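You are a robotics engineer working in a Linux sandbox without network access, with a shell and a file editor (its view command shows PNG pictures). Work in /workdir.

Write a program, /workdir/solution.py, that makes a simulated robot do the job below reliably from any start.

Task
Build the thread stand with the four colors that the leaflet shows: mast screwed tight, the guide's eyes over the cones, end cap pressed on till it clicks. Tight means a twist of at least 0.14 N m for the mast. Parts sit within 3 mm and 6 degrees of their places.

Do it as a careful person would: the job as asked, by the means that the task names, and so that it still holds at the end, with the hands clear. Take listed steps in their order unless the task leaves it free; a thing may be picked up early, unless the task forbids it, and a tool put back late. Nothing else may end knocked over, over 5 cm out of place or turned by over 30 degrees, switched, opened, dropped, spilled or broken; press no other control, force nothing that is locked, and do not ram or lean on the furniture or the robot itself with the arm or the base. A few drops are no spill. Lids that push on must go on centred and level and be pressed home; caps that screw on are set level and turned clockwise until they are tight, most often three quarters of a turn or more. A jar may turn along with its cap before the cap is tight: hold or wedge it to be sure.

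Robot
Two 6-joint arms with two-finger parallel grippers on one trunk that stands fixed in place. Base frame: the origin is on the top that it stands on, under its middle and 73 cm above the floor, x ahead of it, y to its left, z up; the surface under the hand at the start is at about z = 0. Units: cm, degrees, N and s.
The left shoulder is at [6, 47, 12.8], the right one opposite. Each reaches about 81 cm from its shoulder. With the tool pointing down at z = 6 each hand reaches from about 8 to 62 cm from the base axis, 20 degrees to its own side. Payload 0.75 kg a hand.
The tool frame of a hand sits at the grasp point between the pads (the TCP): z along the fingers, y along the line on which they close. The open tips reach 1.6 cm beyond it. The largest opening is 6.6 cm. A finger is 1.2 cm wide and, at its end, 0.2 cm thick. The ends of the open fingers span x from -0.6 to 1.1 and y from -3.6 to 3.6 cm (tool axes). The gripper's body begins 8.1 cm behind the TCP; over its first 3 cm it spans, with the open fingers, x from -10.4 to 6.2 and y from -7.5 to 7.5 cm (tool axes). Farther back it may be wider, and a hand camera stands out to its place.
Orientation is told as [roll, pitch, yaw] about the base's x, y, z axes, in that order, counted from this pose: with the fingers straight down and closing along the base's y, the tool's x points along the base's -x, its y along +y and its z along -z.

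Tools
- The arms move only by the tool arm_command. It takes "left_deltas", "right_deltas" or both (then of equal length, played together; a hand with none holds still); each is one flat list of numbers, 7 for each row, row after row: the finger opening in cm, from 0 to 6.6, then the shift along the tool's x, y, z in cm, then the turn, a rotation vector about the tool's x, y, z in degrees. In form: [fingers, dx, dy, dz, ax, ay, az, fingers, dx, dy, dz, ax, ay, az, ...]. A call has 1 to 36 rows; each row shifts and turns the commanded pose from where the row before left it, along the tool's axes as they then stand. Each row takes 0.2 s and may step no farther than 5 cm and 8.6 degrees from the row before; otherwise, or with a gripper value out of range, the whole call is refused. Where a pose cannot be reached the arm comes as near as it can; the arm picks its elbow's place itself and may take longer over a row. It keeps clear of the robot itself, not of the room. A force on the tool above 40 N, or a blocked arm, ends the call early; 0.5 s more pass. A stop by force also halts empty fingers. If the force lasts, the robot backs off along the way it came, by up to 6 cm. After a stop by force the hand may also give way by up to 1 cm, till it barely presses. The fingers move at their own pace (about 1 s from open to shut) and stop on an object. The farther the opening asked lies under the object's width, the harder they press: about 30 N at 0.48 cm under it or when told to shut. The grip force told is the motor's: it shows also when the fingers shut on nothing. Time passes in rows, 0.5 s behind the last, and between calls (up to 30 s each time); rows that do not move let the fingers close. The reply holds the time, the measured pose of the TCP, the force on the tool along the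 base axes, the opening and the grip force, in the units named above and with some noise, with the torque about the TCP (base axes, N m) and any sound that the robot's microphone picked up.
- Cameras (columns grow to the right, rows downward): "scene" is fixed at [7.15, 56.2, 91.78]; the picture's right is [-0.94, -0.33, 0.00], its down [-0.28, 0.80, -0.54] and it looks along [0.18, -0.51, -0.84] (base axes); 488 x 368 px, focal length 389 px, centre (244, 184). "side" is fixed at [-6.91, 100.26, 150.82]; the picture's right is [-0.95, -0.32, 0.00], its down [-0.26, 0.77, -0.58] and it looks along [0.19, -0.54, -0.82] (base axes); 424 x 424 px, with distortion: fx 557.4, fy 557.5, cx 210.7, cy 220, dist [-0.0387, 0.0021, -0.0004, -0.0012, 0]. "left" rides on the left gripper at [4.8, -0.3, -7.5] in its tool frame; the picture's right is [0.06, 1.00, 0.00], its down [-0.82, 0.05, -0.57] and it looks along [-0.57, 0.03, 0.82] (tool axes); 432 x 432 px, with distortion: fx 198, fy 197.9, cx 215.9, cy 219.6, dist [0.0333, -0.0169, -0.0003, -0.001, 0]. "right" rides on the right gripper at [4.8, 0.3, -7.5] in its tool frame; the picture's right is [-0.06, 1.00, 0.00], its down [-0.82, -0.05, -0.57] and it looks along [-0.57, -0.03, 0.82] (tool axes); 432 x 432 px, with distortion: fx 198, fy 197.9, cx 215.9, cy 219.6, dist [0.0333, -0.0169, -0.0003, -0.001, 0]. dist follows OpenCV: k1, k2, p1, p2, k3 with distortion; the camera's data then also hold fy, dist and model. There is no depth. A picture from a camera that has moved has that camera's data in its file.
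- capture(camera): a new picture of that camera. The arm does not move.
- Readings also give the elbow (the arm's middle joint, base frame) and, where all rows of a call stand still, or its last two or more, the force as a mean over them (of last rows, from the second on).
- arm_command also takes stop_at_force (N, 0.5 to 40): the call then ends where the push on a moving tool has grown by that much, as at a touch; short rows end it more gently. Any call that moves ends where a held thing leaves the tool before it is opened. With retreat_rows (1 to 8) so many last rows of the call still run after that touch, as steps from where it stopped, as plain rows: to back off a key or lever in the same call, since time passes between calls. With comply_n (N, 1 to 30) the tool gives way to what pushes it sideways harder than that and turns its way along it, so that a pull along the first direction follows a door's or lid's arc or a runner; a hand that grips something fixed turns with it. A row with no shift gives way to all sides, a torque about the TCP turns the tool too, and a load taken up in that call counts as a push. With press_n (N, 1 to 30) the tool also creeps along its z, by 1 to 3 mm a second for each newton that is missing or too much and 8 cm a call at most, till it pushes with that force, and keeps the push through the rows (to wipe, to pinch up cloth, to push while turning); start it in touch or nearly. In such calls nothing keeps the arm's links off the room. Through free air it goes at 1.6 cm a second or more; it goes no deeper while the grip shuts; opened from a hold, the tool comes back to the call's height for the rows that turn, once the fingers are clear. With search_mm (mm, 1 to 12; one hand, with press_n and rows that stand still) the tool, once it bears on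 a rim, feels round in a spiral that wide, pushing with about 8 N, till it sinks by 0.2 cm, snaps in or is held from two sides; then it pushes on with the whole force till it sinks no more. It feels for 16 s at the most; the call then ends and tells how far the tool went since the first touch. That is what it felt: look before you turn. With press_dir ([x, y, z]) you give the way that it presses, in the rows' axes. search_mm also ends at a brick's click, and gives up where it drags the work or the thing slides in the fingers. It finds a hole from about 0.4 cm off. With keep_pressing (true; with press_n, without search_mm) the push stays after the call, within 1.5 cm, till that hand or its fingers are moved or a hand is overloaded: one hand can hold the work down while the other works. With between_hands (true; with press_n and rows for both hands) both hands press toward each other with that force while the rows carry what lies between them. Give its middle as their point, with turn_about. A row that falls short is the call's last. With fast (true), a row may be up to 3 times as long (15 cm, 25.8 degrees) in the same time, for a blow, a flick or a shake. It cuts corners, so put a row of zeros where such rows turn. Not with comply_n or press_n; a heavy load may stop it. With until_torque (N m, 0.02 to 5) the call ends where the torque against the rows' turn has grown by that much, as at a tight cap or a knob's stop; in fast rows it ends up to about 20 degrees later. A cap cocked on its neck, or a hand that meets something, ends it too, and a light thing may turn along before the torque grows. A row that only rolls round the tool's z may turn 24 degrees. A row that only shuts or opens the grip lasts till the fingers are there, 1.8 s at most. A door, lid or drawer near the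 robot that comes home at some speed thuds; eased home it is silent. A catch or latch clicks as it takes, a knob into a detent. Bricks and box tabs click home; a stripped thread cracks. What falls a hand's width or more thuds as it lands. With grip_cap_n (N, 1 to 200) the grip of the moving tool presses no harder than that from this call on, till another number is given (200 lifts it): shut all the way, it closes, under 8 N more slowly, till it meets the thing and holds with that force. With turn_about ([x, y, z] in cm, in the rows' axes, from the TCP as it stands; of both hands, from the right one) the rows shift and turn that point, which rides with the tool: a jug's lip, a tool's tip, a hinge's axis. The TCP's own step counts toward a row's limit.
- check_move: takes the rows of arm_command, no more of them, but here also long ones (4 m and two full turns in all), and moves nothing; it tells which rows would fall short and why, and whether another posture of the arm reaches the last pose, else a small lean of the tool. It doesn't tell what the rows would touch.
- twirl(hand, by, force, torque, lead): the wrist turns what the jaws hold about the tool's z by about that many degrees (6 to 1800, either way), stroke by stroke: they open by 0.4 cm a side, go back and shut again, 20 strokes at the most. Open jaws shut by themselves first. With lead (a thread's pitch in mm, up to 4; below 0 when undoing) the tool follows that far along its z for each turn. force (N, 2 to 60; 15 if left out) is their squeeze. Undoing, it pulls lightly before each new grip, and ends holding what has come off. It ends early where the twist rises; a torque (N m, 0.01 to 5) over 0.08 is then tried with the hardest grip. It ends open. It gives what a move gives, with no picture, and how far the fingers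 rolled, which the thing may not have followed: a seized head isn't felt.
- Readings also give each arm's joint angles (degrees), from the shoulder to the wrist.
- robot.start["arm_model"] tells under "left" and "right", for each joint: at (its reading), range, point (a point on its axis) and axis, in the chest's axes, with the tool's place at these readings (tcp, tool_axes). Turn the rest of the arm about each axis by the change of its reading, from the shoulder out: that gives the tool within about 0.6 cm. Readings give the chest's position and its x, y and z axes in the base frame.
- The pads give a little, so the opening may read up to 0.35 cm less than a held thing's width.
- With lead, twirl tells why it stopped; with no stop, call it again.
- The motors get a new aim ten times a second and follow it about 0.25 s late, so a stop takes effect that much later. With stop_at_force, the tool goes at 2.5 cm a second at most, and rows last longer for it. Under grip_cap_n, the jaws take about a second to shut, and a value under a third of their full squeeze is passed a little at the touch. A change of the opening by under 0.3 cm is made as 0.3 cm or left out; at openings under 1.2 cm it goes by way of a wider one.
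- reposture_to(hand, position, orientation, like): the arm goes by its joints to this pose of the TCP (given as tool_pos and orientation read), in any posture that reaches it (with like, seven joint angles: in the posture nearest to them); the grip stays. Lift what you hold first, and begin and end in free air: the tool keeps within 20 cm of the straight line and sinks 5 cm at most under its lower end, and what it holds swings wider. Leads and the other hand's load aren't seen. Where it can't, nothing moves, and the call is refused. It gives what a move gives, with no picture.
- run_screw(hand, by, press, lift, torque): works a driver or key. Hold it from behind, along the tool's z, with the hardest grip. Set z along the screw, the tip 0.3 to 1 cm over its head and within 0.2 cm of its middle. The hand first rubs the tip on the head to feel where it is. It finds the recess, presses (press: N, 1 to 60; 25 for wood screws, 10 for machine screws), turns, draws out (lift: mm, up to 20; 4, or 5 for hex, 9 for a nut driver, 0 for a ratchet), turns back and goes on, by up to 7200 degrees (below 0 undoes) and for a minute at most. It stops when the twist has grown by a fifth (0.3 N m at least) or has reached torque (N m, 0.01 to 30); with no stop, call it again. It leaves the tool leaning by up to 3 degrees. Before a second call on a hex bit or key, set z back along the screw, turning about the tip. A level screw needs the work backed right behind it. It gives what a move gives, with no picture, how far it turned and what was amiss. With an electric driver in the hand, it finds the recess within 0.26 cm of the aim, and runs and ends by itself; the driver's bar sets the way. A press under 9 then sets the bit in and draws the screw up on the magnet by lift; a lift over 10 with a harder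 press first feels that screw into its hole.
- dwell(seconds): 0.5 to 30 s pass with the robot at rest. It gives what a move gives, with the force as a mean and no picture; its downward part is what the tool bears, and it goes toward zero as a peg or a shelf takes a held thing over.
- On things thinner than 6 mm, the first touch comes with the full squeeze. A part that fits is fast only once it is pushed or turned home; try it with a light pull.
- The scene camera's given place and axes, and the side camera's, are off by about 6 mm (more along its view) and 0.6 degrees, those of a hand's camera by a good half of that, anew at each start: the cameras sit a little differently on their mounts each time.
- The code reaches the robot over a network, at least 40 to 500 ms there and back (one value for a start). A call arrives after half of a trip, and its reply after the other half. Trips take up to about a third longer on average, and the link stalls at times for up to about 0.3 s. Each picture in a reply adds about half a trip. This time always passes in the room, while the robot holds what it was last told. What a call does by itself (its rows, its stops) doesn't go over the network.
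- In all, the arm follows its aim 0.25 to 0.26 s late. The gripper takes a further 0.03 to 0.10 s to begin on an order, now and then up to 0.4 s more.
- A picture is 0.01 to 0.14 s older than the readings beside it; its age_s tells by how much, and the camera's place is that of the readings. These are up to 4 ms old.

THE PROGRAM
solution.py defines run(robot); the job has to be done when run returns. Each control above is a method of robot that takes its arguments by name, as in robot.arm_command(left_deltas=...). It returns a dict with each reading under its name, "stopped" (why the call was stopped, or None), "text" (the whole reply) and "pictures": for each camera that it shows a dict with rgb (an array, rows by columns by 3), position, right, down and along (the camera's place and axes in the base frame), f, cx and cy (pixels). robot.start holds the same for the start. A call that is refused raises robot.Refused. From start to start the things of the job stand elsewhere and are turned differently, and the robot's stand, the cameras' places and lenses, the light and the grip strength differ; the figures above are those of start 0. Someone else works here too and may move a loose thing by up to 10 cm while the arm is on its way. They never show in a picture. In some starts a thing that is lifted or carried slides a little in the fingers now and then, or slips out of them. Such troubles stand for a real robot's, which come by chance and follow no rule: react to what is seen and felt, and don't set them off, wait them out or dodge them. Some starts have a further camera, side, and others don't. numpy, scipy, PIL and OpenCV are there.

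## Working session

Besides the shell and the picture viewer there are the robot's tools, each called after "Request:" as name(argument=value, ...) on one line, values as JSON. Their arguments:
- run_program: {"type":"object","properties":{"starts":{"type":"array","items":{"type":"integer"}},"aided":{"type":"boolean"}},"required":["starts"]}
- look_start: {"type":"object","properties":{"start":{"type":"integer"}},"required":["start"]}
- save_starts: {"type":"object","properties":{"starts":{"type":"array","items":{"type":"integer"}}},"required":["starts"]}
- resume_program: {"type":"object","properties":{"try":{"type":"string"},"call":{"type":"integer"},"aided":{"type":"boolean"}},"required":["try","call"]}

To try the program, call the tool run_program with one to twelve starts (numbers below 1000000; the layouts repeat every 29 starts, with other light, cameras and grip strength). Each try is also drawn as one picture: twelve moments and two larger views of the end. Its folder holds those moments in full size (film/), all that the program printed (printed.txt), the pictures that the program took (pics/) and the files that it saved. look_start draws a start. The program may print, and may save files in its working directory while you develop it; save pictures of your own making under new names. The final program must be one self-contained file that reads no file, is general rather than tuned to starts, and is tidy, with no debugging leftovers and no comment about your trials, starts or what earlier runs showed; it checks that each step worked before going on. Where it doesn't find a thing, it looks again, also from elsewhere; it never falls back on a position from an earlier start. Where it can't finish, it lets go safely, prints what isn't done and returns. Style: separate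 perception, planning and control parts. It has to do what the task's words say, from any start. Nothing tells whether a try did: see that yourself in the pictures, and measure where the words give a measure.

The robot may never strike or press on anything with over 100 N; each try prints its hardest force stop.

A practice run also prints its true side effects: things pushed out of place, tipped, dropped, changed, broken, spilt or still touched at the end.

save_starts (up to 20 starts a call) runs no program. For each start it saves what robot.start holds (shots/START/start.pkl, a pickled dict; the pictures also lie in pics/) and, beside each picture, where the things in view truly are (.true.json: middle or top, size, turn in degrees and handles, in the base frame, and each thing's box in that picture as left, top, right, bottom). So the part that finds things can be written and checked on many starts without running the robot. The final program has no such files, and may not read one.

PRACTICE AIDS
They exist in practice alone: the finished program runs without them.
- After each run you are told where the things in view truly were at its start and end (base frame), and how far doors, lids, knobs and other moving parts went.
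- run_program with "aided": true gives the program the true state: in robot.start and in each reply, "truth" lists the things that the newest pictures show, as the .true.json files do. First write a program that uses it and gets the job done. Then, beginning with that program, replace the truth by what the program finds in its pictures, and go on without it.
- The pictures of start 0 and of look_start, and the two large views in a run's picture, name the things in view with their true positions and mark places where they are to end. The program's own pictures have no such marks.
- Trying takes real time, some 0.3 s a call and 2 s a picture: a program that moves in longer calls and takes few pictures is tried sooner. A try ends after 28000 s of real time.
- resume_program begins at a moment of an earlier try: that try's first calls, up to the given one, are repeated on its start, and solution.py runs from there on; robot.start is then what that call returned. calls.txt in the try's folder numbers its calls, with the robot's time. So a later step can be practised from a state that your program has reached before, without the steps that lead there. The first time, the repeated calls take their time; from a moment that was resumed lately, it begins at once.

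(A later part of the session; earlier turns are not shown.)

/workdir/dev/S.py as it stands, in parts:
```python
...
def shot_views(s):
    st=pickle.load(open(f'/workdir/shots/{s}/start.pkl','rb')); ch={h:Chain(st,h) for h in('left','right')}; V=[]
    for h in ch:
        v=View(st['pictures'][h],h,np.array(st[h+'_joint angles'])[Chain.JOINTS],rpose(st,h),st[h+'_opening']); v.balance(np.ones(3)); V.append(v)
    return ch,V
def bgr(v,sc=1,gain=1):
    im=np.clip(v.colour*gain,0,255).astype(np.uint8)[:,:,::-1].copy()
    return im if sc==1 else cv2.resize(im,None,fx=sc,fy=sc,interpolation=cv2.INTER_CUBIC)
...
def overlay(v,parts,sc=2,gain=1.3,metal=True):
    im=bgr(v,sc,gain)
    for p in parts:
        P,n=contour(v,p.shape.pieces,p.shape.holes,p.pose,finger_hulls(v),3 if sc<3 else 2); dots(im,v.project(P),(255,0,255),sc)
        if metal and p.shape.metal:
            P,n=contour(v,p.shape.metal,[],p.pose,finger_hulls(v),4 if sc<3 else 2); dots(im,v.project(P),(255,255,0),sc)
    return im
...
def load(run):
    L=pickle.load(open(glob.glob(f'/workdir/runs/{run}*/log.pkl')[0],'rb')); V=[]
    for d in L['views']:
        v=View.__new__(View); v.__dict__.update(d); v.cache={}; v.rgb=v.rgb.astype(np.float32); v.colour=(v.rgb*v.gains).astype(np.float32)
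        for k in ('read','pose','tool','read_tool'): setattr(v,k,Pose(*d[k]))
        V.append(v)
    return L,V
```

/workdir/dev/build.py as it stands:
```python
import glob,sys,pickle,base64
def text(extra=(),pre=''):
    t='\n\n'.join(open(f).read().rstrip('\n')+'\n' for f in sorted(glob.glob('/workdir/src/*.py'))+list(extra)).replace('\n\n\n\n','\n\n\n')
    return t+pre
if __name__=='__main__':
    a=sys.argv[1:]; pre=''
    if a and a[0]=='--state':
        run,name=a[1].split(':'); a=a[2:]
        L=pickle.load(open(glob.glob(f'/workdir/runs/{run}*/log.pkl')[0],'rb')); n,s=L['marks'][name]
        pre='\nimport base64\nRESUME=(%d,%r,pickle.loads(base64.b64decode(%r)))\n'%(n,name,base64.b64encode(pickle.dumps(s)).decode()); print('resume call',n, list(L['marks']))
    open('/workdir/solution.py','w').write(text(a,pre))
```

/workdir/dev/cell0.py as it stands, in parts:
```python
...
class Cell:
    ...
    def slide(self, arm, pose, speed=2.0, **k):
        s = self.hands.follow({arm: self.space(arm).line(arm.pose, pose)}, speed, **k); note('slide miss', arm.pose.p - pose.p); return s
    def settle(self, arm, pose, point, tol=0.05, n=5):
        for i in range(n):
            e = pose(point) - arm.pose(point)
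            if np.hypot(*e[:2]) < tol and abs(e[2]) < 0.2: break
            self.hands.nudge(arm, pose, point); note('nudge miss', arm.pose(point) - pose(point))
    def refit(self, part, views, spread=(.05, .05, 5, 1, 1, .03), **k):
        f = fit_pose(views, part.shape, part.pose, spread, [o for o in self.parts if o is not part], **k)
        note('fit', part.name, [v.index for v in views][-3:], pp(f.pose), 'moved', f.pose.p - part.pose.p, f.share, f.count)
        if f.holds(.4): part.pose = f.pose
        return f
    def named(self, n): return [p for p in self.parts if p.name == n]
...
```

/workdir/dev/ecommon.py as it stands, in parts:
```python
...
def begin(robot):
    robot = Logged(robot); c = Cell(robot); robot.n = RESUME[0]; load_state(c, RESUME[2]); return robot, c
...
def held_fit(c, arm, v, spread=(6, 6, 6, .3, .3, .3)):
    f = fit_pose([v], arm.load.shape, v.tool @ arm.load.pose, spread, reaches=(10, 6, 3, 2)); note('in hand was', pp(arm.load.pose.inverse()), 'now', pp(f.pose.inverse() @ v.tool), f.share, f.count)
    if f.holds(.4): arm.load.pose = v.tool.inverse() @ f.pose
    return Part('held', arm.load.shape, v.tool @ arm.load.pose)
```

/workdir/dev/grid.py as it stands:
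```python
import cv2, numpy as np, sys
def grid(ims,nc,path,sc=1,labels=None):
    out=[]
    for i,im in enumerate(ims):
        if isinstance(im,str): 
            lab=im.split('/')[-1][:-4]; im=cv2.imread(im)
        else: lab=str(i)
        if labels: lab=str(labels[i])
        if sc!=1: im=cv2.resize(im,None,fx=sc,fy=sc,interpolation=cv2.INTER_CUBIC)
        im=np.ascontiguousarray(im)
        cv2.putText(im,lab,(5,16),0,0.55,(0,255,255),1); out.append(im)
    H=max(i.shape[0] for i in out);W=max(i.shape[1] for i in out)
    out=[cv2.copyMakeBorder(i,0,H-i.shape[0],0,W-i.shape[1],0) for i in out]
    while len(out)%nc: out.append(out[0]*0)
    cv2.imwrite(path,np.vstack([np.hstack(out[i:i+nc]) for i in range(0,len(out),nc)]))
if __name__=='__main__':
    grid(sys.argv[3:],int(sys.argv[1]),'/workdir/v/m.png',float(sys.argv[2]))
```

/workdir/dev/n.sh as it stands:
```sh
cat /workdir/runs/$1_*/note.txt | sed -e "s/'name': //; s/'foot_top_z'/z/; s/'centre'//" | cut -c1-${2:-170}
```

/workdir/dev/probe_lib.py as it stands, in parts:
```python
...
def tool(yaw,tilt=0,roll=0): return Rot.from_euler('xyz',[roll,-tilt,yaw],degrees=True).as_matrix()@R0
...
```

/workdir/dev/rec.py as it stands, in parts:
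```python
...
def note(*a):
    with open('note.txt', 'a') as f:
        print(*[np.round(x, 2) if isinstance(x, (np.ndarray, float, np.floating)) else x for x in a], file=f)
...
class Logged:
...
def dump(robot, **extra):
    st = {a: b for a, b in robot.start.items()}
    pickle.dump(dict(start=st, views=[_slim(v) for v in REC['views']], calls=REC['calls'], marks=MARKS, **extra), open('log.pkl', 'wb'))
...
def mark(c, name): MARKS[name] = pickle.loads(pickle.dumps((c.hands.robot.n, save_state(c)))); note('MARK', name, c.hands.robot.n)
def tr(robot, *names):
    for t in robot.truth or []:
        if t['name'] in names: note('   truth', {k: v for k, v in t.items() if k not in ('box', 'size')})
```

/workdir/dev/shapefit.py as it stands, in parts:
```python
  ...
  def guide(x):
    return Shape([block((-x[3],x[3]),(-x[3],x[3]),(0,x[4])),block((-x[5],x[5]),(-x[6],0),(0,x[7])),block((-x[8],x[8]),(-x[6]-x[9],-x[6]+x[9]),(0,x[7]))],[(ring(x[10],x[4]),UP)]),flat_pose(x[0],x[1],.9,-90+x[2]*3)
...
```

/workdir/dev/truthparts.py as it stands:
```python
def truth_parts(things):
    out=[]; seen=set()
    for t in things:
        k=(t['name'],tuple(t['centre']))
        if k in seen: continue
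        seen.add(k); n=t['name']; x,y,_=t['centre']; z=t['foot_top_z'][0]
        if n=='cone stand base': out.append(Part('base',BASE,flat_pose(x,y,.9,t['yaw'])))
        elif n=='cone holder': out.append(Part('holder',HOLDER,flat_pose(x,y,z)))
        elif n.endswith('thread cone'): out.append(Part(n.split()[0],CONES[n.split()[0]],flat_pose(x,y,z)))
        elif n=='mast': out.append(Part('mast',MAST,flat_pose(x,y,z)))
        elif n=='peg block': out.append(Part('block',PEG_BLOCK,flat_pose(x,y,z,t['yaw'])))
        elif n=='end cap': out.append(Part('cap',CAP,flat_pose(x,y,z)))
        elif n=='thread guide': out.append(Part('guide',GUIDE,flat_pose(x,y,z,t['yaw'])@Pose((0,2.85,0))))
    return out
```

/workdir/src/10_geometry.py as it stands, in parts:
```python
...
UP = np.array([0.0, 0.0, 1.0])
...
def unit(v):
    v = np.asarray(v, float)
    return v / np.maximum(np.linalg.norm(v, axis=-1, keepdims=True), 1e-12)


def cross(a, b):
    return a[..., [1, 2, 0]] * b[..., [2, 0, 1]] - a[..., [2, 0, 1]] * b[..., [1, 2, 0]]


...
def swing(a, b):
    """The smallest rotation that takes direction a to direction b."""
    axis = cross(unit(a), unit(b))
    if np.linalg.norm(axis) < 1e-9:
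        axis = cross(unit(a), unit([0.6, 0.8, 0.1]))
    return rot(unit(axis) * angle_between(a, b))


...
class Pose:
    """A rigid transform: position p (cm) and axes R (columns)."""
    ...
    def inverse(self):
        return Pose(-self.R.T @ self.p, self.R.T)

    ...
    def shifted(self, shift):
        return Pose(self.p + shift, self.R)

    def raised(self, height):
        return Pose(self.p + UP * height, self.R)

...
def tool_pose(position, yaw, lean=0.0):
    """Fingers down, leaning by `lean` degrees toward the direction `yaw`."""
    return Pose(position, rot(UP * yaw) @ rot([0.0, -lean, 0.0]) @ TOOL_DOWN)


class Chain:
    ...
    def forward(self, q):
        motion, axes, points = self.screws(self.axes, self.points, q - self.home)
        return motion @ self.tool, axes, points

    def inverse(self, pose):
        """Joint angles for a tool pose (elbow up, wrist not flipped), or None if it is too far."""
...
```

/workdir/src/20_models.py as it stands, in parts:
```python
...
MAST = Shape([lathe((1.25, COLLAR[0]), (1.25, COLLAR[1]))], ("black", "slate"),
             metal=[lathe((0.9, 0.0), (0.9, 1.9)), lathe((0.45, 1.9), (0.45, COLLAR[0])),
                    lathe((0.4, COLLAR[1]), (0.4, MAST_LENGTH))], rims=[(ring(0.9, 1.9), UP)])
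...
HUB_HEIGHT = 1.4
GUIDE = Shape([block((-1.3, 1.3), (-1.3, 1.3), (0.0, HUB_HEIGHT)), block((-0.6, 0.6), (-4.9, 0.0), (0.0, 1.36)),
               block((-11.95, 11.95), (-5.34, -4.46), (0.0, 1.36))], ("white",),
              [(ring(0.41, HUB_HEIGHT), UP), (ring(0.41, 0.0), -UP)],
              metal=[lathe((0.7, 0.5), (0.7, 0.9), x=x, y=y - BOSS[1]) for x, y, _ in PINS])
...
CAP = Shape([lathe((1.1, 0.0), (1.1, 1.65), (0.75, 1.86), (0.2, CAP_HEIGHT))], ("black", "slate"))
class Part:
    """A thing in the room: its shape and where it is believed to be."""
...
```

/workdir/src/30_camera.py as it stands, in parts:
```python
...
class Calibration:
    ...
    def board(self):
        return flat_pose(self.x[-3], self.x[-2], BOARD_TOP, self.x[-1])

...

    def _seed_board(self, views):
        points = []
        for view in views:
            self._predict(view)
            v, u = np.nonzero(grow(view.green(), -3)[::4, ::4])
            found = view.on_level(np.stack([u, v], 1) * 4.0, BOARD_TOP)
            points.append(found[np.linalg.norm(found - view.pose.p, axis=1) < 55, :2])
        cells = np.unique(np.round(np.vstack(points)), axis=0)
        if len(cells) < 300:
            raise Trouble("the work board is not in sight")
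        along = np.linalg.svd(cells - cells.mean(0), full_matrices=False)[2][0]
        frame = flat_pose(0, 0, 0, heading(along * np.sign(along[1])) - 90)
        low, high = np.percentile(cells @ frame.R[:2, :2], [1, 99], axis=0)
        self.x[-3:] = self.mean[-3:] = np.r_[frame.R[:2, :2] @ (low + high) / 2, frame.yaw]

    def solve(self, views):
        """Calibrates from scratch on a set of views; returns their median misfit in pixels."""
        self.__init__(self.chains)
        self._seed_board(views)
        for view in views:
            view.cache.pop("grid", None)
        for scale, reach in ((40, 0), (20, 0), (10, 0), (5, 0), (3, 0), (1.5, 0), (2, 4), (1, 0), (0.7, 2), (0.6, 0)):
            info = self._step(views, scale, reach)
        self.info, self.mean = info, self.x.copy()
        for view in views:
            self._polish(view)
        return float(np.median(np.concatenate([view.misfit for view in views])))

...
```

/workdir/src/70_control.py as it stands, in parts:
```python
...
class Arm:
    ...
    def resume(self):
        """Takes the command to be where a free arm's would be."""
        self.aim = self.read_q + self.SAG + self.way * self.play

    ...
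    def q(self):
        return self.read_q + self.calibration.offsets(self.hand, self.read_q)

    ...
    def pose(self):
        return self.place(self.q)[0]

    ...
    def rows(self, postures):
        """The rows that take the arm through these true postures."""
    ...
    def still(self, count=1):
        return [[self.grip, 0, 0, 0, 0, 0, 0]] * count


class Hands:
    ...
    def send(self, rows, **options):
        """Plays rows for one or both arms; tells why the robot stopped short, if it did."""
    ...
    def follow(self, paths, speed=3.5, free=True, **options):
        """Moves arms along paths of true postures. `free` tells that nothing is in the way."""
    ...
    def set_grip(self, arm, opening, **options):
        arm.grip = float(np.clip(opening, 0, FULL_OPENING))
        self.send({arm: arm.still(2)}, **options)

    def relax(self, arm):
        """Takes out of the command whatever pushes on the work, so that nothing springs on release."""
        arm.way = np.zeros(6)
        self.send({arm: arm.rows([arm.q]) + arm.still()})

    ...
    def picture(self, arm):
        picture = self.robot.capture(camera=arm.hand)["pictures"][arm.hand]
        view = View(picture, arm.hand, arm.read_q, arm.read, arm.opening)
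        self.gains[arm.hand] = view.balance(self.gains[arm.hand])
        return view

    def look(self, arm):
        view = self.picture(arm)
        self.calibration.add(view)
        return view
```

```bash
cd /workdir; sh dev/n.sh 019 | grep -v "^  #\|nudge miss"; cat > dev/t15.py <<'E'
from S import *
L,V=load('019'); n,s=L['marks']['hover']
P={n:Pose(p,R) for n,p,R in s['parts']}; l=s['arms'][0][4]
parts=[Part('m',MAST,P['mast']),Part('g',GUIDE,P['guide'])]
W=[v for v in V if v.hand=='left']
ims=[overlay(W[0],parts[:1],1),overlay(W[1],parts,1),overlay(W[-1],parts+[Part('c',CAP,W[-1].tool@Pose(*l[1:]))],1)]
cv2.imwrite('v/m.png',np.hstack(ims))
E
python3 dev/t15.py
```

```text
slide miss [ 0.17 -0.01 -0.32]
in hand was p[ 0.08 -0.07  1.77] t170.1/91 y-89.7 now p[ 0.08 -0.06  1.63] t168.5/89 y-89.9 0.68 135
fit mast [0] p[33.89  6.53  3.76] t0.2/-162 y-90.4 moved [0.01 0.01 0.02] 0.83 43
fit base [0] p[30.2   6.52  0.91] t0.0/-91 y-90.4 moved [-0.02 -0.09 -0.  ] 0.79 23
   truth {'thread guide', : [30.8, 9.4, 28.4], 'yaw': -90.0, 'tilt': 0, z: [27.7, 29.2]}
slide miss [0.03 0.23 0.31]
slide miss [0.04 0.01 0.95]
TRIAL (0.2, 0) [0.11 0.25 3.32] [ 0.26 -0.02  2.55] [ 4.6 -9.2  9.5]
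   truth {'thread guide', : [31.0, 7.0, 26.8], 'yaw': -90.0, 'tilt': 3, z: [25.6, 28.0]}
slide miss [ 0.04 -0.11  0.52]
slide miss [-0.04  0.15  0.3 ]
slide miss [-0.07  0.01  0.23]
TRIAL (0, 0.12) [-0.02  0.1   3.39] [-0.07  0.11  1.83] [  6.6 -12.4   6. ]
   truth {'thread guide', : [30.7, 7.1, 26.1], 'yaw': -90.0, 'tilt': 2, z: [25.1, 27.1]}
slide miss [0.05 0.13 0.31]
slide miss [ 0.01  0.01 -0.04]
slide miss [-0.02  0.02  0.08]
TRIAL (0, 0) [-0.04 -0.03  3.23] [-0.02  0.01  1.68] [  6.8 -12.5   5. ]
   truth {'thread guide', : [30.7, 7.1, 26.0], 'yaw': -90.0, 'tilt': 2, z: [25.1, 26.9]}
slide miss [-0.04  0.02  0.5 ]
down [-0.03 -0.    0.09] [  7.2 -11.1   6.3]
   truth {'thread guide', : [30.7, 7.0, 24.4], 'yaw': -90.0, 'tilt': 2, z: [23.3, 25.5]}
slide miss [ 0.02 -0.04  0.45]
fit guide [5] p[33.85  6.54 23.88] t1.6/148 y-90.4 moved [0.03 0.03 0.17] 0.93 268
   truth {'thread guide', : [30.7, 7.1, 24.3], 'yaw': -90.0, 'tilt': 5, z: [23.0, 25.6]}
MARK guide 131
cap [(np.float64(0.47948329763544545), 10), (np.float64(2.0346364226759386), 20), (np.float64(5.791261363610206), 30)] p[40.82 42.56  2.89] t170.0/0 y-180.0 p[33.77  6.59
go miss [-0.26  0.29  0.16] plan 3.34s [0.17 0.66 0.52 0.16 0.24 0.2 ]
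fit cap [7] p[40.82 42.57  0.9 ] t0.0/-159 y0.0 moved [ 0.    0.01 -0.01] 0.9 43
slide miss [-0.05 -0.05  0.1 ]
slide miss [0.17 0.02 0.11]
go miss [-0.32  0.03 -0.15] plan 5.19s [0.16 0.7  0.5  0.16 0.24 0.2 ]
   truth {'end cap', : [33.2, 7.2, 29.9], 'yaw': -71.0, 'tilt': 1, z: [28.9, 30.9]}
MARK hover 140
CALLS 140
```

View /workdir/v/m.png

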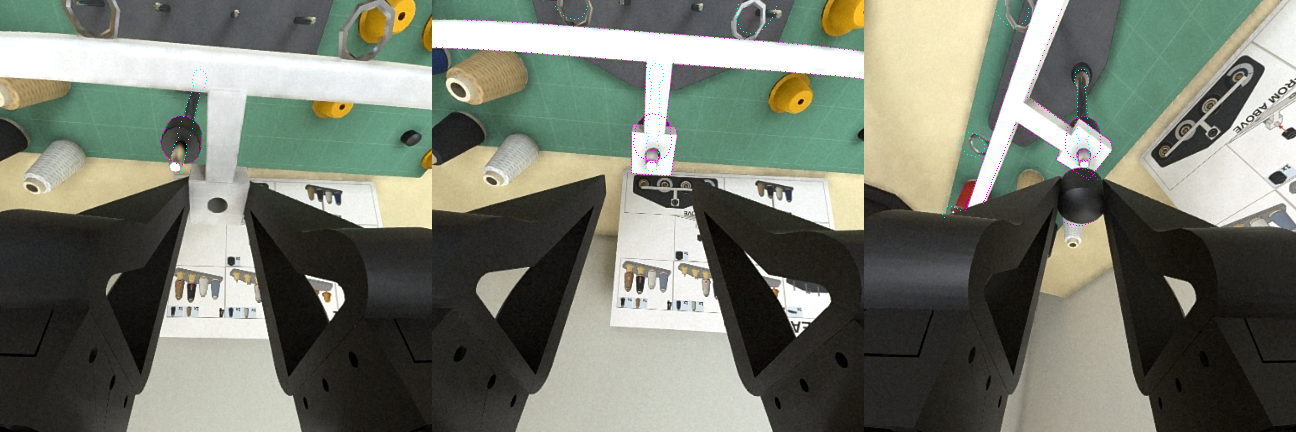

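```bash
cd /workdir; cat >> dev/ecommon.py <<'E'
STIFF = np.array([43., 265., 227., 10.4, 37., 10.4])
def bend(arm, q, force, point=(0, 0, 0)):
    tool, axes, joints = arm.chain.forward(q)
    return np.degrees(cross(axes, tool(point) - joints) @ force / 100 / STIFF)
E
cat > dev/e7.py <<'E'
def run(robot):
    robot, c = begin(robot); H = c.hands; L, R = H.arms; H.note(robot.dwell(seconds=.5))
    try:
        base, = c.named('base'); mast, = c.named('mast'); guide, = c.named('guide')
        v = H.look(L); h = held_fit(c, L, v, (1, 1, 1, .2, .2, .2)); c.parts.append(h); c.refit(guide, [v], (3, 3, 5, .3, .3, .3)); c.parts.remove(h)
        seat = L.pose @ v.tool.inverse() @ Pose(guide.pose([0, 0, HUB_HEIGHT])); now = L.pose @ L.load.pose
        t = Pose(seat.p, swing(now.axis, UP) @ now.R) @ L.load.pose.inverse(); pt = L.load.pose.p; top = 1.15
        for off in ((.25, 0), (0, .14), (0, 0)):
            u = t.shifted(np.r_[off, 0]); c.slide(L, u.raised(top + 1.3), 1.5); c.settle(L, u.raised(top + .8), pt, .05, 4); b = L.pose(pt) - seat.p
            s = c.slide(L, u.raised(top - 1.), .5, free=False); f = L.pose(pt) - seat.p; note('TRIAL', off, b, f, L.force); H.look(R); tr(robot, 'end cap', 'thread guide')
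            if off != (0, 0): c.slide(L, u.raised(top + 1.3), 1.0, free=False); L.resume()
        mark(c, 'on'); q = L.q; last = 0
        for F in (3, 6, 9, 12, 15, 18, 21, 24):
            H.send({L: L.rows([q + bend(L, q, -UP * F)]) + L.still(2)}); note('PUSH', F, L.pose(pt) - seat.p, L.force); text = H.reply['text']; H.look(R); tr(robot, 'end cap', 'thread guide')
            if 'click' in text: note(text); break
        H.relax(L); H.set_grip(L, 4.4); L.resume(); H.look(R); tr(robot, 'end cap', 'thread guide', 'mast')
    except Exception: print(traceback.format_exc()[-400:])
    note('CALLS', robot.n); dump(robot)
E
python3 dev/build.py --state 019:hover dev/rec.py dev/truthparts.py dev/cell0.py dev/ecommon.py dev/e7.py
```

```text
resume call 140 ['guide', 'hover']
```

Request:
resume_program(try="019_start9", call=140, aided=true)

```text
start 9: the program ran to its end; ended at 252 s after 44 calls; force stops 0; side effects: none; picture: runs/020_start9/film.png
truly, at the start (base frame, cm): cone stand base middle [29.8, 7.0, 4.8], turned -90.0 degrees; cone holder middle [26.0, 29.0, 3.0], turned -90.0 degrees; cone holder middle [26.0, 37.8, 3.0], turned -90.0 degrees; cone holder middle [35.3, 27.0, 3.0], turned 11.0 degrees; cone holder middle [43.0, 51.4, 3.0], turned -91.0 degrees; blue thread cone middle [33.3, -25.0, 6.1], turned -2.0 degrees; white thread cone middle [47.4, -17.2, 6.1], turned 55.0 degrees; black thread cone middle [44.3, -25.6, 6.1], turned -172.0 degrees; beige thread cone middle [35.0, -14.5, 6.1], turned -90.0 degrees; thread guide middle [43.2, 7.0, 1.6], turned -90.0 degrees; mast middle [27.0, 46.8, 13.8], turned -90.0 degrees; end cap middle [40.0, 43.1, 1.9], turned -10.0 degrees; green work board middle [34.5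, 7.0, 0.5], turned -90.0 degrees; leaflet middle [59.9, 22.9, 13.3], turned -88.0 degrees; red thread cone middle [26.0, -23.5, 6.1], turned -90.0 degrees; peg block middle [27.0, 46.8, 2.5], turned -90.0 degrees
truly, at the end (base frame, cm): cone stand base middle [29.8, 7.1, 4.8], turned -90.0 degrees; cone holder middle [26.0, 29.0, 3.0], turned -90.0 degrees; cone holder middle [26.0, 37.8, 3.0], turned -90.0 degrees; cone holder middle [35.3, 27.0, 3.0], turned 11.0 degrees; cone holder middle [43.0, 51.4, 3.0], turned -91.0 degrees; blue thread cone middle [33.3, -25.0, 6.1], turned -2.0 degrees; white thread cone middle [47.4, -17.2, 6.1], turned 55.0 degrees; black thread cone middle [44.3, -25.6, 6.1], turned -172.0 degrees; beige thread cone middle [35.0, -14.5, 6.1], turned -90.0 degrees; thread guide middle [30.7, 7.1, 24.4], turned -91.0 degrees; mast middle [33.5, 7.1, 15.0], turned -167.0 degrees; end cap middle [33.5, 7.1, 26.1], turned -81.0 degrees; red thread cone middle [26.0, -23.5, 6.1], turned -90.0 degrees; green work board middle [34.5, 7.0, 0.5], turned -90.0 degrees; leaflet middle [59.9, 22.9, 13.3], turned -88.0 degrees
```

```bash
cd /workdir; sh dev/n.sh 020 | grep -v "^  #\|nudge miss\|slide miss"
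```

```text
in hand was p[-0.1   0.09  1.8 ] t169.9/1 y-179.7 now p[-0.08 -0.05  1.9 ] t169.9/2 y-179.7 1.0 32
fit guide [0] p[33.93  6.53 23.92] t8.2/156 y-90.1 moved [ 0.08 -0.01  0.04] 0.93 196
TRIAL (0.25, 0) [ 0.33 -0.05  2.49] [ 0.15 -0.08  0.6 ] [  8.  -12.4  10.8]
   truth {'thread guide', : [30.7, 7.1, 24.3], 'yaw': -90.0, 'tilt': 5, z: [23.0, 25.6]}
   truth {'end cap', : [33.5, 7.2, 27.1], 'yaw': -72.0, 'tilt': 2, z: [26.0, 28.1]}
TRIAL (0, 0.14) [ 0.11 -0.01  2.12] [-0.05  0.2   0.72] [ 6.3 -8.8 10.1]
   truth {'thread guide', : [30.7, 7.1, 24.3], 'yaw': -90.0, 'tilt': 5, z: [23.0, 25.5]}
   truth {'end cap', : [33.3, 7.5, 27.2], 'yaw': -72.0, 'tilt': 2, z: [26.2, 28.2]}
TRIAL (0, 0) [-0.11 -0.02  2.08] [ 0.04 -0.    0.71] [ 5.7 -8.8  9.9]
   truth {'thread guide', : [30.7, 7.0, 24.3], 'yaw': -89.0, 'tilt': 5, z: [23.0, 25.5]}
   truth {'end cap', : [33.4, 7.3, 27.2], 'yaw': -72.0, 'tilt': 2, z: [26.1, 28.2]}
MARK on 165
PUSH 3 [0.04 0.04 0.74] [-0.7  0.5  7.7]
   truth {'thread guide', : [30.7, 7.1, 24.3], 'yaw': -89.0, 'tilt': 5, z: [23.1, 25.5]}
   truth {'end cap', : [33.4, 7.3, 27.2], 'yaw': -73.0, 'tilt': 2, z: [26.2, 28.2]}
PUSH 6 [ 0.09 -0.01  0.71] [ 0.7 -0.6 13.2]
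   truth {'thread guide', : [30.7, 7.0, 24.3], 'yaw': -89.0, 'tilt': 5, z: [23.1, 25.4]}
   truth {'end cap', : [33.5, 7.1, 26.6], 'yaw': -73.0, 'tilt': 2, z: [25.5, 27.6]}
PUSH 9 [ 0.15 -0.09 -0.23] [-2.4  2.   4.1]
   truth {'thread guide', : [30.7, 7.0, 24.3], 'yaw': -89.0, 'tilt': 4, z: [23.2, 25.4]}
   truth {'end cap', : [33.5, 7.1, 26.3], 'yaw': -73.0, 'tilt': 2, z: [25.2, 27.3]}
PUSH 12 [ 0.14 -0.07 -0.25] [ 1.  -1.8  8. ]
   truth {'thread guide', : [30.7, 7.0, 24.3], 'yaw': -89.0, 'tilt': 4, z: [23.2, 25.4]}
   truth {'end cap', : [33.5, 7.1, 26.2], 'yaw': -74.0, 'tilt': 2, z: [25.2, 27.3]}
PUSH 15 [ 0.13 -0.05 -0.26] [ 4.4 -7.3 15.2]
   truth {'thread guide', : [30.7, 7.1, 24.3], 'yaw': -89.0, 'tilt': 4, z: [23.3, 25.4]}
   truth {'end cap', : [33.5, 7.1, 26.2], 'yaw': -74.0, 'tilt': 2, z: [25.2, 27.3]}
PUSH 18 [ 0.1   0.02 -0.33] [ 3.9 -5.2 15.2]
   truth {'thread guide', : [30.7, 7.1, 24.3], 'yaw': -90.0, 'tilt': 3, z: [23.2, 25.4]}
   truth {'end cap', : [33.5, 7.1, 26.2], 'yaw': -80.0, 'tilt': 1, z: [25.2, 27.2]}
    TEXT heard: snap
PUSH 21 [ 0.08  0.02 -0.43] [ 6.4 -9.4 23.8]
   truth {'thread guide', : [30.7, 7.1, 24.4], 'yaw': -91.0, 'tilt': 1, z: [23.5, 25.3]}
   truth {'end cap', : [33.5, 7.1, 26.1], 'yaw': -80.0, 'tilt': 1, z: [25.1, 27.2]}
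PUSH 24 [ 0.08  0.03 -0.43] [ 3.6 -6.8 21.1]
   truth {'thread guide', : [30.6, 7.1, 24.4], 'yaw': -91.0, 'tilt': 1, z: [23.5, 25.3]}
   truth {'end cap', : [33.5, 7.1, 26.1], 'yaw': -81.0, 'tilt': 1, z: [25.1, 27.2]}
   truth {'thread guide', : [30.7, 7.1, 24.4], 'yaw': -91.0, 'tilt': 1, z: [23.6, 25.1]}
   truth {'mast', : [33.5, 7.1, 15.0], 'yaw': -167.0, 'tilt': 0, z: [3.7, 26.2]}
   truth {'end cap', : [33.5, 7.1, 26.1], 'yaw': -81.0, 'tilt': 0, z: [25.1, 27.1]}
CALLS 184
```

```bash
cd /workdir; python3 - <<'E'
import pickle,glob
L=pickle.load(open('runs/020_start9/log.pkl','rb'))
print([{k:v for k,v in r.items() if not k.startswith(('left','right','chest','text','truth'))} for n,k,r in L['calls'] if 'snap' in r['text']])
E
cat > dev/t15.py <<'E'
from S import *
L,V=load('011')
ims=[cv2.resize(bgr(v,1,1.3)[::-1,::-1],(324,324),interpolation=cv2.INTER_AREA) for v in V[:16]]
cv2.imwrite('v/m.png',np.vstack([np.hstack(ims[i:i+4]) for i in (0,4,8,12)]))
E
python3 dev/t15.py
```

```text
[{'stopped': None, 'clock': 246.6, 'heard': 'snap'}]
```

View /workdir/v/m.png

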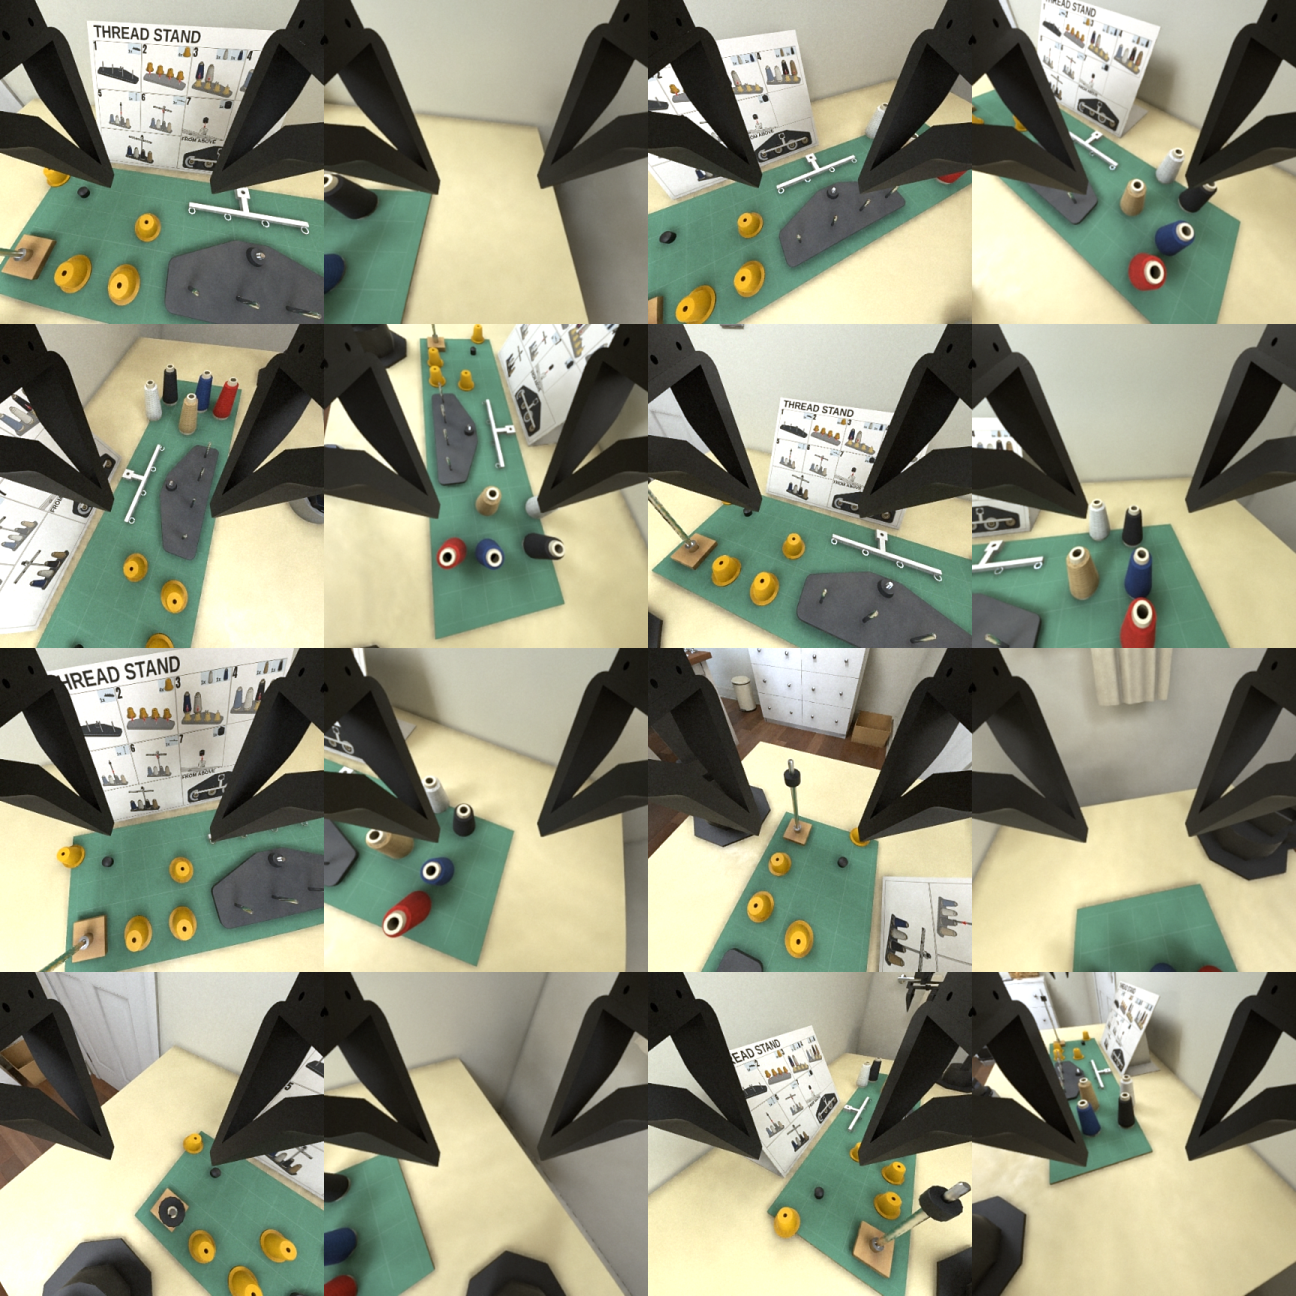

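```bash
cd /workdir; cat > dev/t15.py <<'E'
from S import *
L,V=load('011')
a=cv2.resize(bgr(V[2],1,1.3)[::-1,::-1][20:260,60:260],None,fx=3,fy=3,interpolation=cv2.INTER_CUBIC)
b=cv2.resize(bgr(V[6],1,1.3)[::-1,::-1][70:310,150:380],None,fx=3,fy=3,interpolation=cv2.INTER_CUBIC)
cv2.imwrite('v/m.png',np.hstack([a,b]))
print([t for t in L['start']['truth'] if t['name']=='leaflet'][:1])
E
python3 dev/t15.py
```

```text
[{'name': 'leaflet', 'centre': [59.9, 22.9, 13.3], 'size': [42.0, 19.3, 26.5], 'yaw': -88.0, 'tilt': 0, 'foot_top_z': [0.0, 26.5]}]
```

View /workdir/v/m.png

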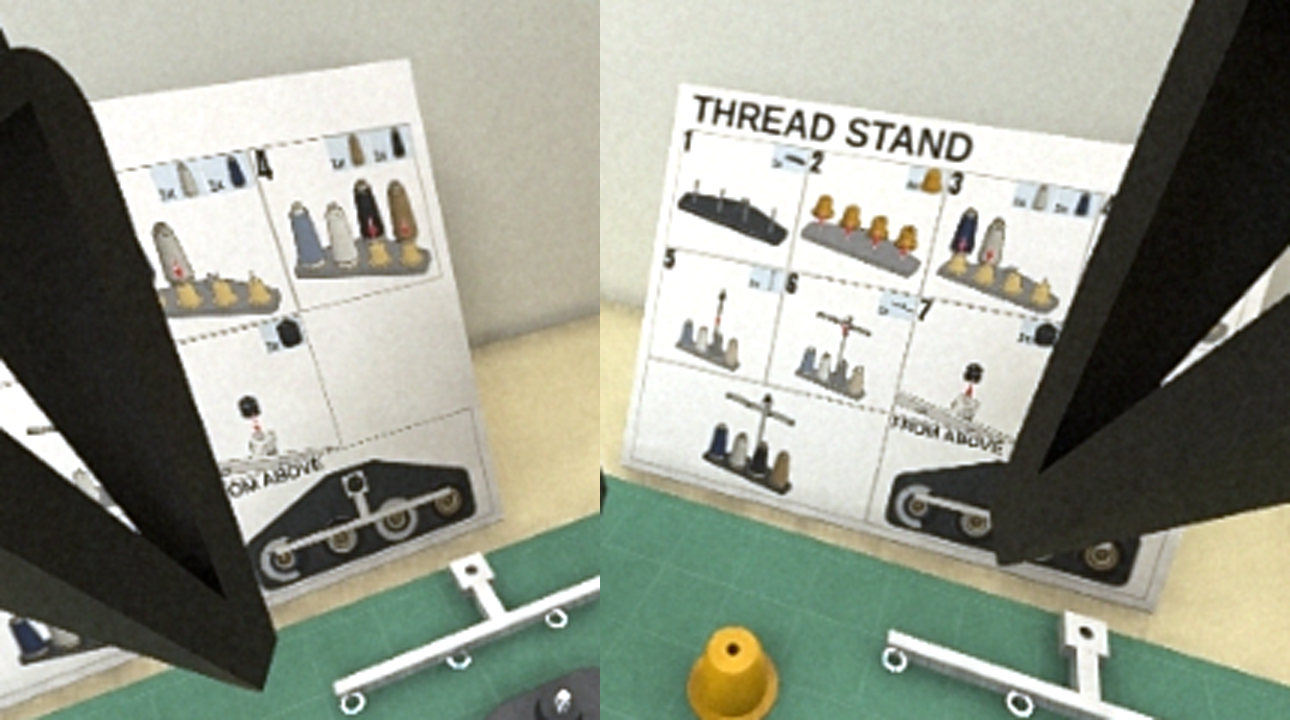

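```bash
cd /workdir; python3 - <<'E'
p='src/30_camera.py'; s=open(p).read()
s=s.replace("    def _seed_board(self, views):\n","    def seed_board(self, views):\n        \"\"\"Places the board roughly, from the green that the views show.\"\"\"\n").replace("self._seed_board(views)","self.seed_board(views)")
open(p,'w').write(s)
E
cat > dev/e8.py <<'E'
INNER = [(27, 17, 30, -35, 0), (31, 19, 30, -80, -12), (30, 24, 30, 100, 0)]
OUTER = [(26, 20, 30, 10, 15), (38, 28, 30, -20, -12), (36, 38, 31, 80, -5), (30, 47, 31, 30, -10), (38, 50, 30, -70, 12)]
def survey(H):
    views = [H.picture(a) for a in H.arms]
    H.follow({a: np.array([a.q, a.solve(Pose(np.r_[a.pose.p[:2] - 4 * unit((a.pose.p - a.chain.shoulder)[:2]), 30], a.pose.R))]) for a in H.arms})
    def sweep(spots, middle):
        for x, y, z, yaw, lean in spots:
            H.follow({a: np.linspace(a.q, a.solve(tool_pose((x, middle + s * y, z), s * yaw, lean)), 10) for a, s in zip(H.arms, (1, -1))}, 4.2)
            views.extend(H.picture(a) for a in H.arms)
    sweep(INNER, 0.); H.calibration.seed_board(views); note('seed', H.calibration.x[-3:])
    sweep(OUTER, float(np.clip(H.calibration.board.p[1], -10, 12)))
    note('calib', H.calibration.solve(views), H.calibration.x); return views
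def run(robot):
    robot = Logged(robot); c = Cell(robot); H = c.hands
    try: survey(H); mark(c, 'surveyed')
    except Exception: print(traceback.format_exc()[-400:])
    dump(robot)
E
python3 dev/build.py dev/rec.py dev/truthparts.py dev/cell0.py dev/e8.py
cat > dev/t16.py <<'E'
from S import *
exec(open('/workdir/dev/e8.py').read())
ch,V=shot_views(9)
for mid in (-10,0,12):
  for h,s in (('left',1),('right',-1)):
    print(mid,h,[None if (q:=ch[h].inverse(tool_pose((x,mid*(i>2)+s*y,z),s*yaw,lean))) is None else (int(q[2]),int(q[4]),int(q[5])) for i,(x,y,z,yaw,lean) in enumerate(INNER+OUTER)])
c=ch['left']; print(c.wrist, np.linalg.norm(c.points[2]-c.shoulder), np.linalg.norm(c.points[4]-c.points[2]), c.shoulder)
for z in (3,11,23.3,26,29):
    print(z,[max((d for d in np.arange(30,90,.25) if (q:=c.inverse(tool_pose(np.r_[c.shoulder[:2]+d*np.array([.6,-.8]),z],-53,l))) is not None and q[2]>e),default=0) for l,e in ((0,15),(0,26),(0,38),(8,38),(15,38),(20,38),(30,38),(45,38))])
E
python3 dev/t16.py
```

```text
-10 left [(72, 104, 19), (60, 117, -31), (80, 103, 143), (62, 102, 74), (30, 129, 23), (74, 103, 110), (88, 110, 49), (86, 96, -62)]
-10 right [(72, 104, 19), (60, 117, -31), (80, 103, 143), (100, 94, 58), (71, 116, -4), (84, 105, 76), (86, 114, 6), (77, 104, -96)]
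0 left [(72, 104, 19), (60, 117, -31), (80, 103, 143), (85, 96, 69), (59, 119, 10), (82, 104, 94), (90, 113, 27), (85, 100, -80)]
0 right [(72, 104, 19), (60, 117, -31), (80, 103, 143), (85, 96, 69), (59, 119, 10), (82, 104, 94), (90, 113, 27), (85, 100, -80)]
12 left [(72, 104, 19), (60, 117, -31), (80, 103, 143), (102, 94, 54), (72, 115, -7), (83, 106, 72), (84, 114, 3), (75, 105, -98)]
12 right [(72, 104, 19), (60, 117, -31), (80, 103, 143), (55, 104, 75), None, (71, 104, 113), (87, 110, 53), (86, 95, -58)]
[ -0.01  -0.   -19.97] 30.589452430535598 30.00213659058301 [ 6.01 47.   12.8 ]
3 [np.float64(59.5), np.float64(59.0), np.float64(58.0), np.float64(60.75), np.float64(63.25), np.float64(65.0), np.float64(68.25), np.float64(72.75)]
11 [np.float64(57.75), np.float64(57.25), np.float64(56.0), np.float64(58.75), np.float64(61.25), np.float64(63.25), np.float64(66.75), np.float64(71.75)]
23.3 [np.float64(52.25), np.float64(51.75), np.float64(50.25), np.float64(53.25), np.float64(56.0), np.float64(57.75), np.float64(61.75), np.float64(67.5)]
26 [np.float64(50.5), np.float64(50.0), np.float64(48.5), np.float64(51.5), np.float64(54.25), np.float64(56.25), np.float64(60.25), np.float64(66.25)]
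29 [np.float64(48.5), np.float64(47.75), np.float64(46.5), np.float64(49.25), np.float64(52.0), np.float64(54.25), np.float64(58.25), np.float64(64.5)]
```

```bash
cd /workdir; sed -i 's/(38, 28, 30, -20, -12)/(35, 30, 30, -20, -7)/; s/-10, 12)))/-10, 10)))/' dev/e8.py; sed -i 's/(-10,0,12)/(-10,10)/' dev/t16.py; python3 dev/t16.py | head -4; python3 dev/build.py dev/rec.py dev/truthparts.py dev/cell0.py dev/e8.py
```

```text
-10 left [(72, 104, 19), (60, 117, -31), (80, 103, 143), (62, 102, 74), (56, 115, 22), (74, 103, 110), (88, 110, 49), (86, 96, -62)]
-10 right [(72, 104, 19), (60, 117, -31), (80, 103, 143), (100, 94, 58), (82, 109, -6), (84, 105, 76), (86, 114, 6), (77, 104, -96)]
10 left [(72, 104, 19), (60, 117, -31), (80, 103, 143), (100, 94, 58), (82, 109, -6), (84, 105, 76), (86, 114, 6), (77, 104, -96)]
10 right [(72, 104, 19), (60, 117, -31), (80, 103, 143), (62, 102, 74), (56, 115, 22), (74, 103, 110), (88, 110, 49), (86, 96, -62)]
```

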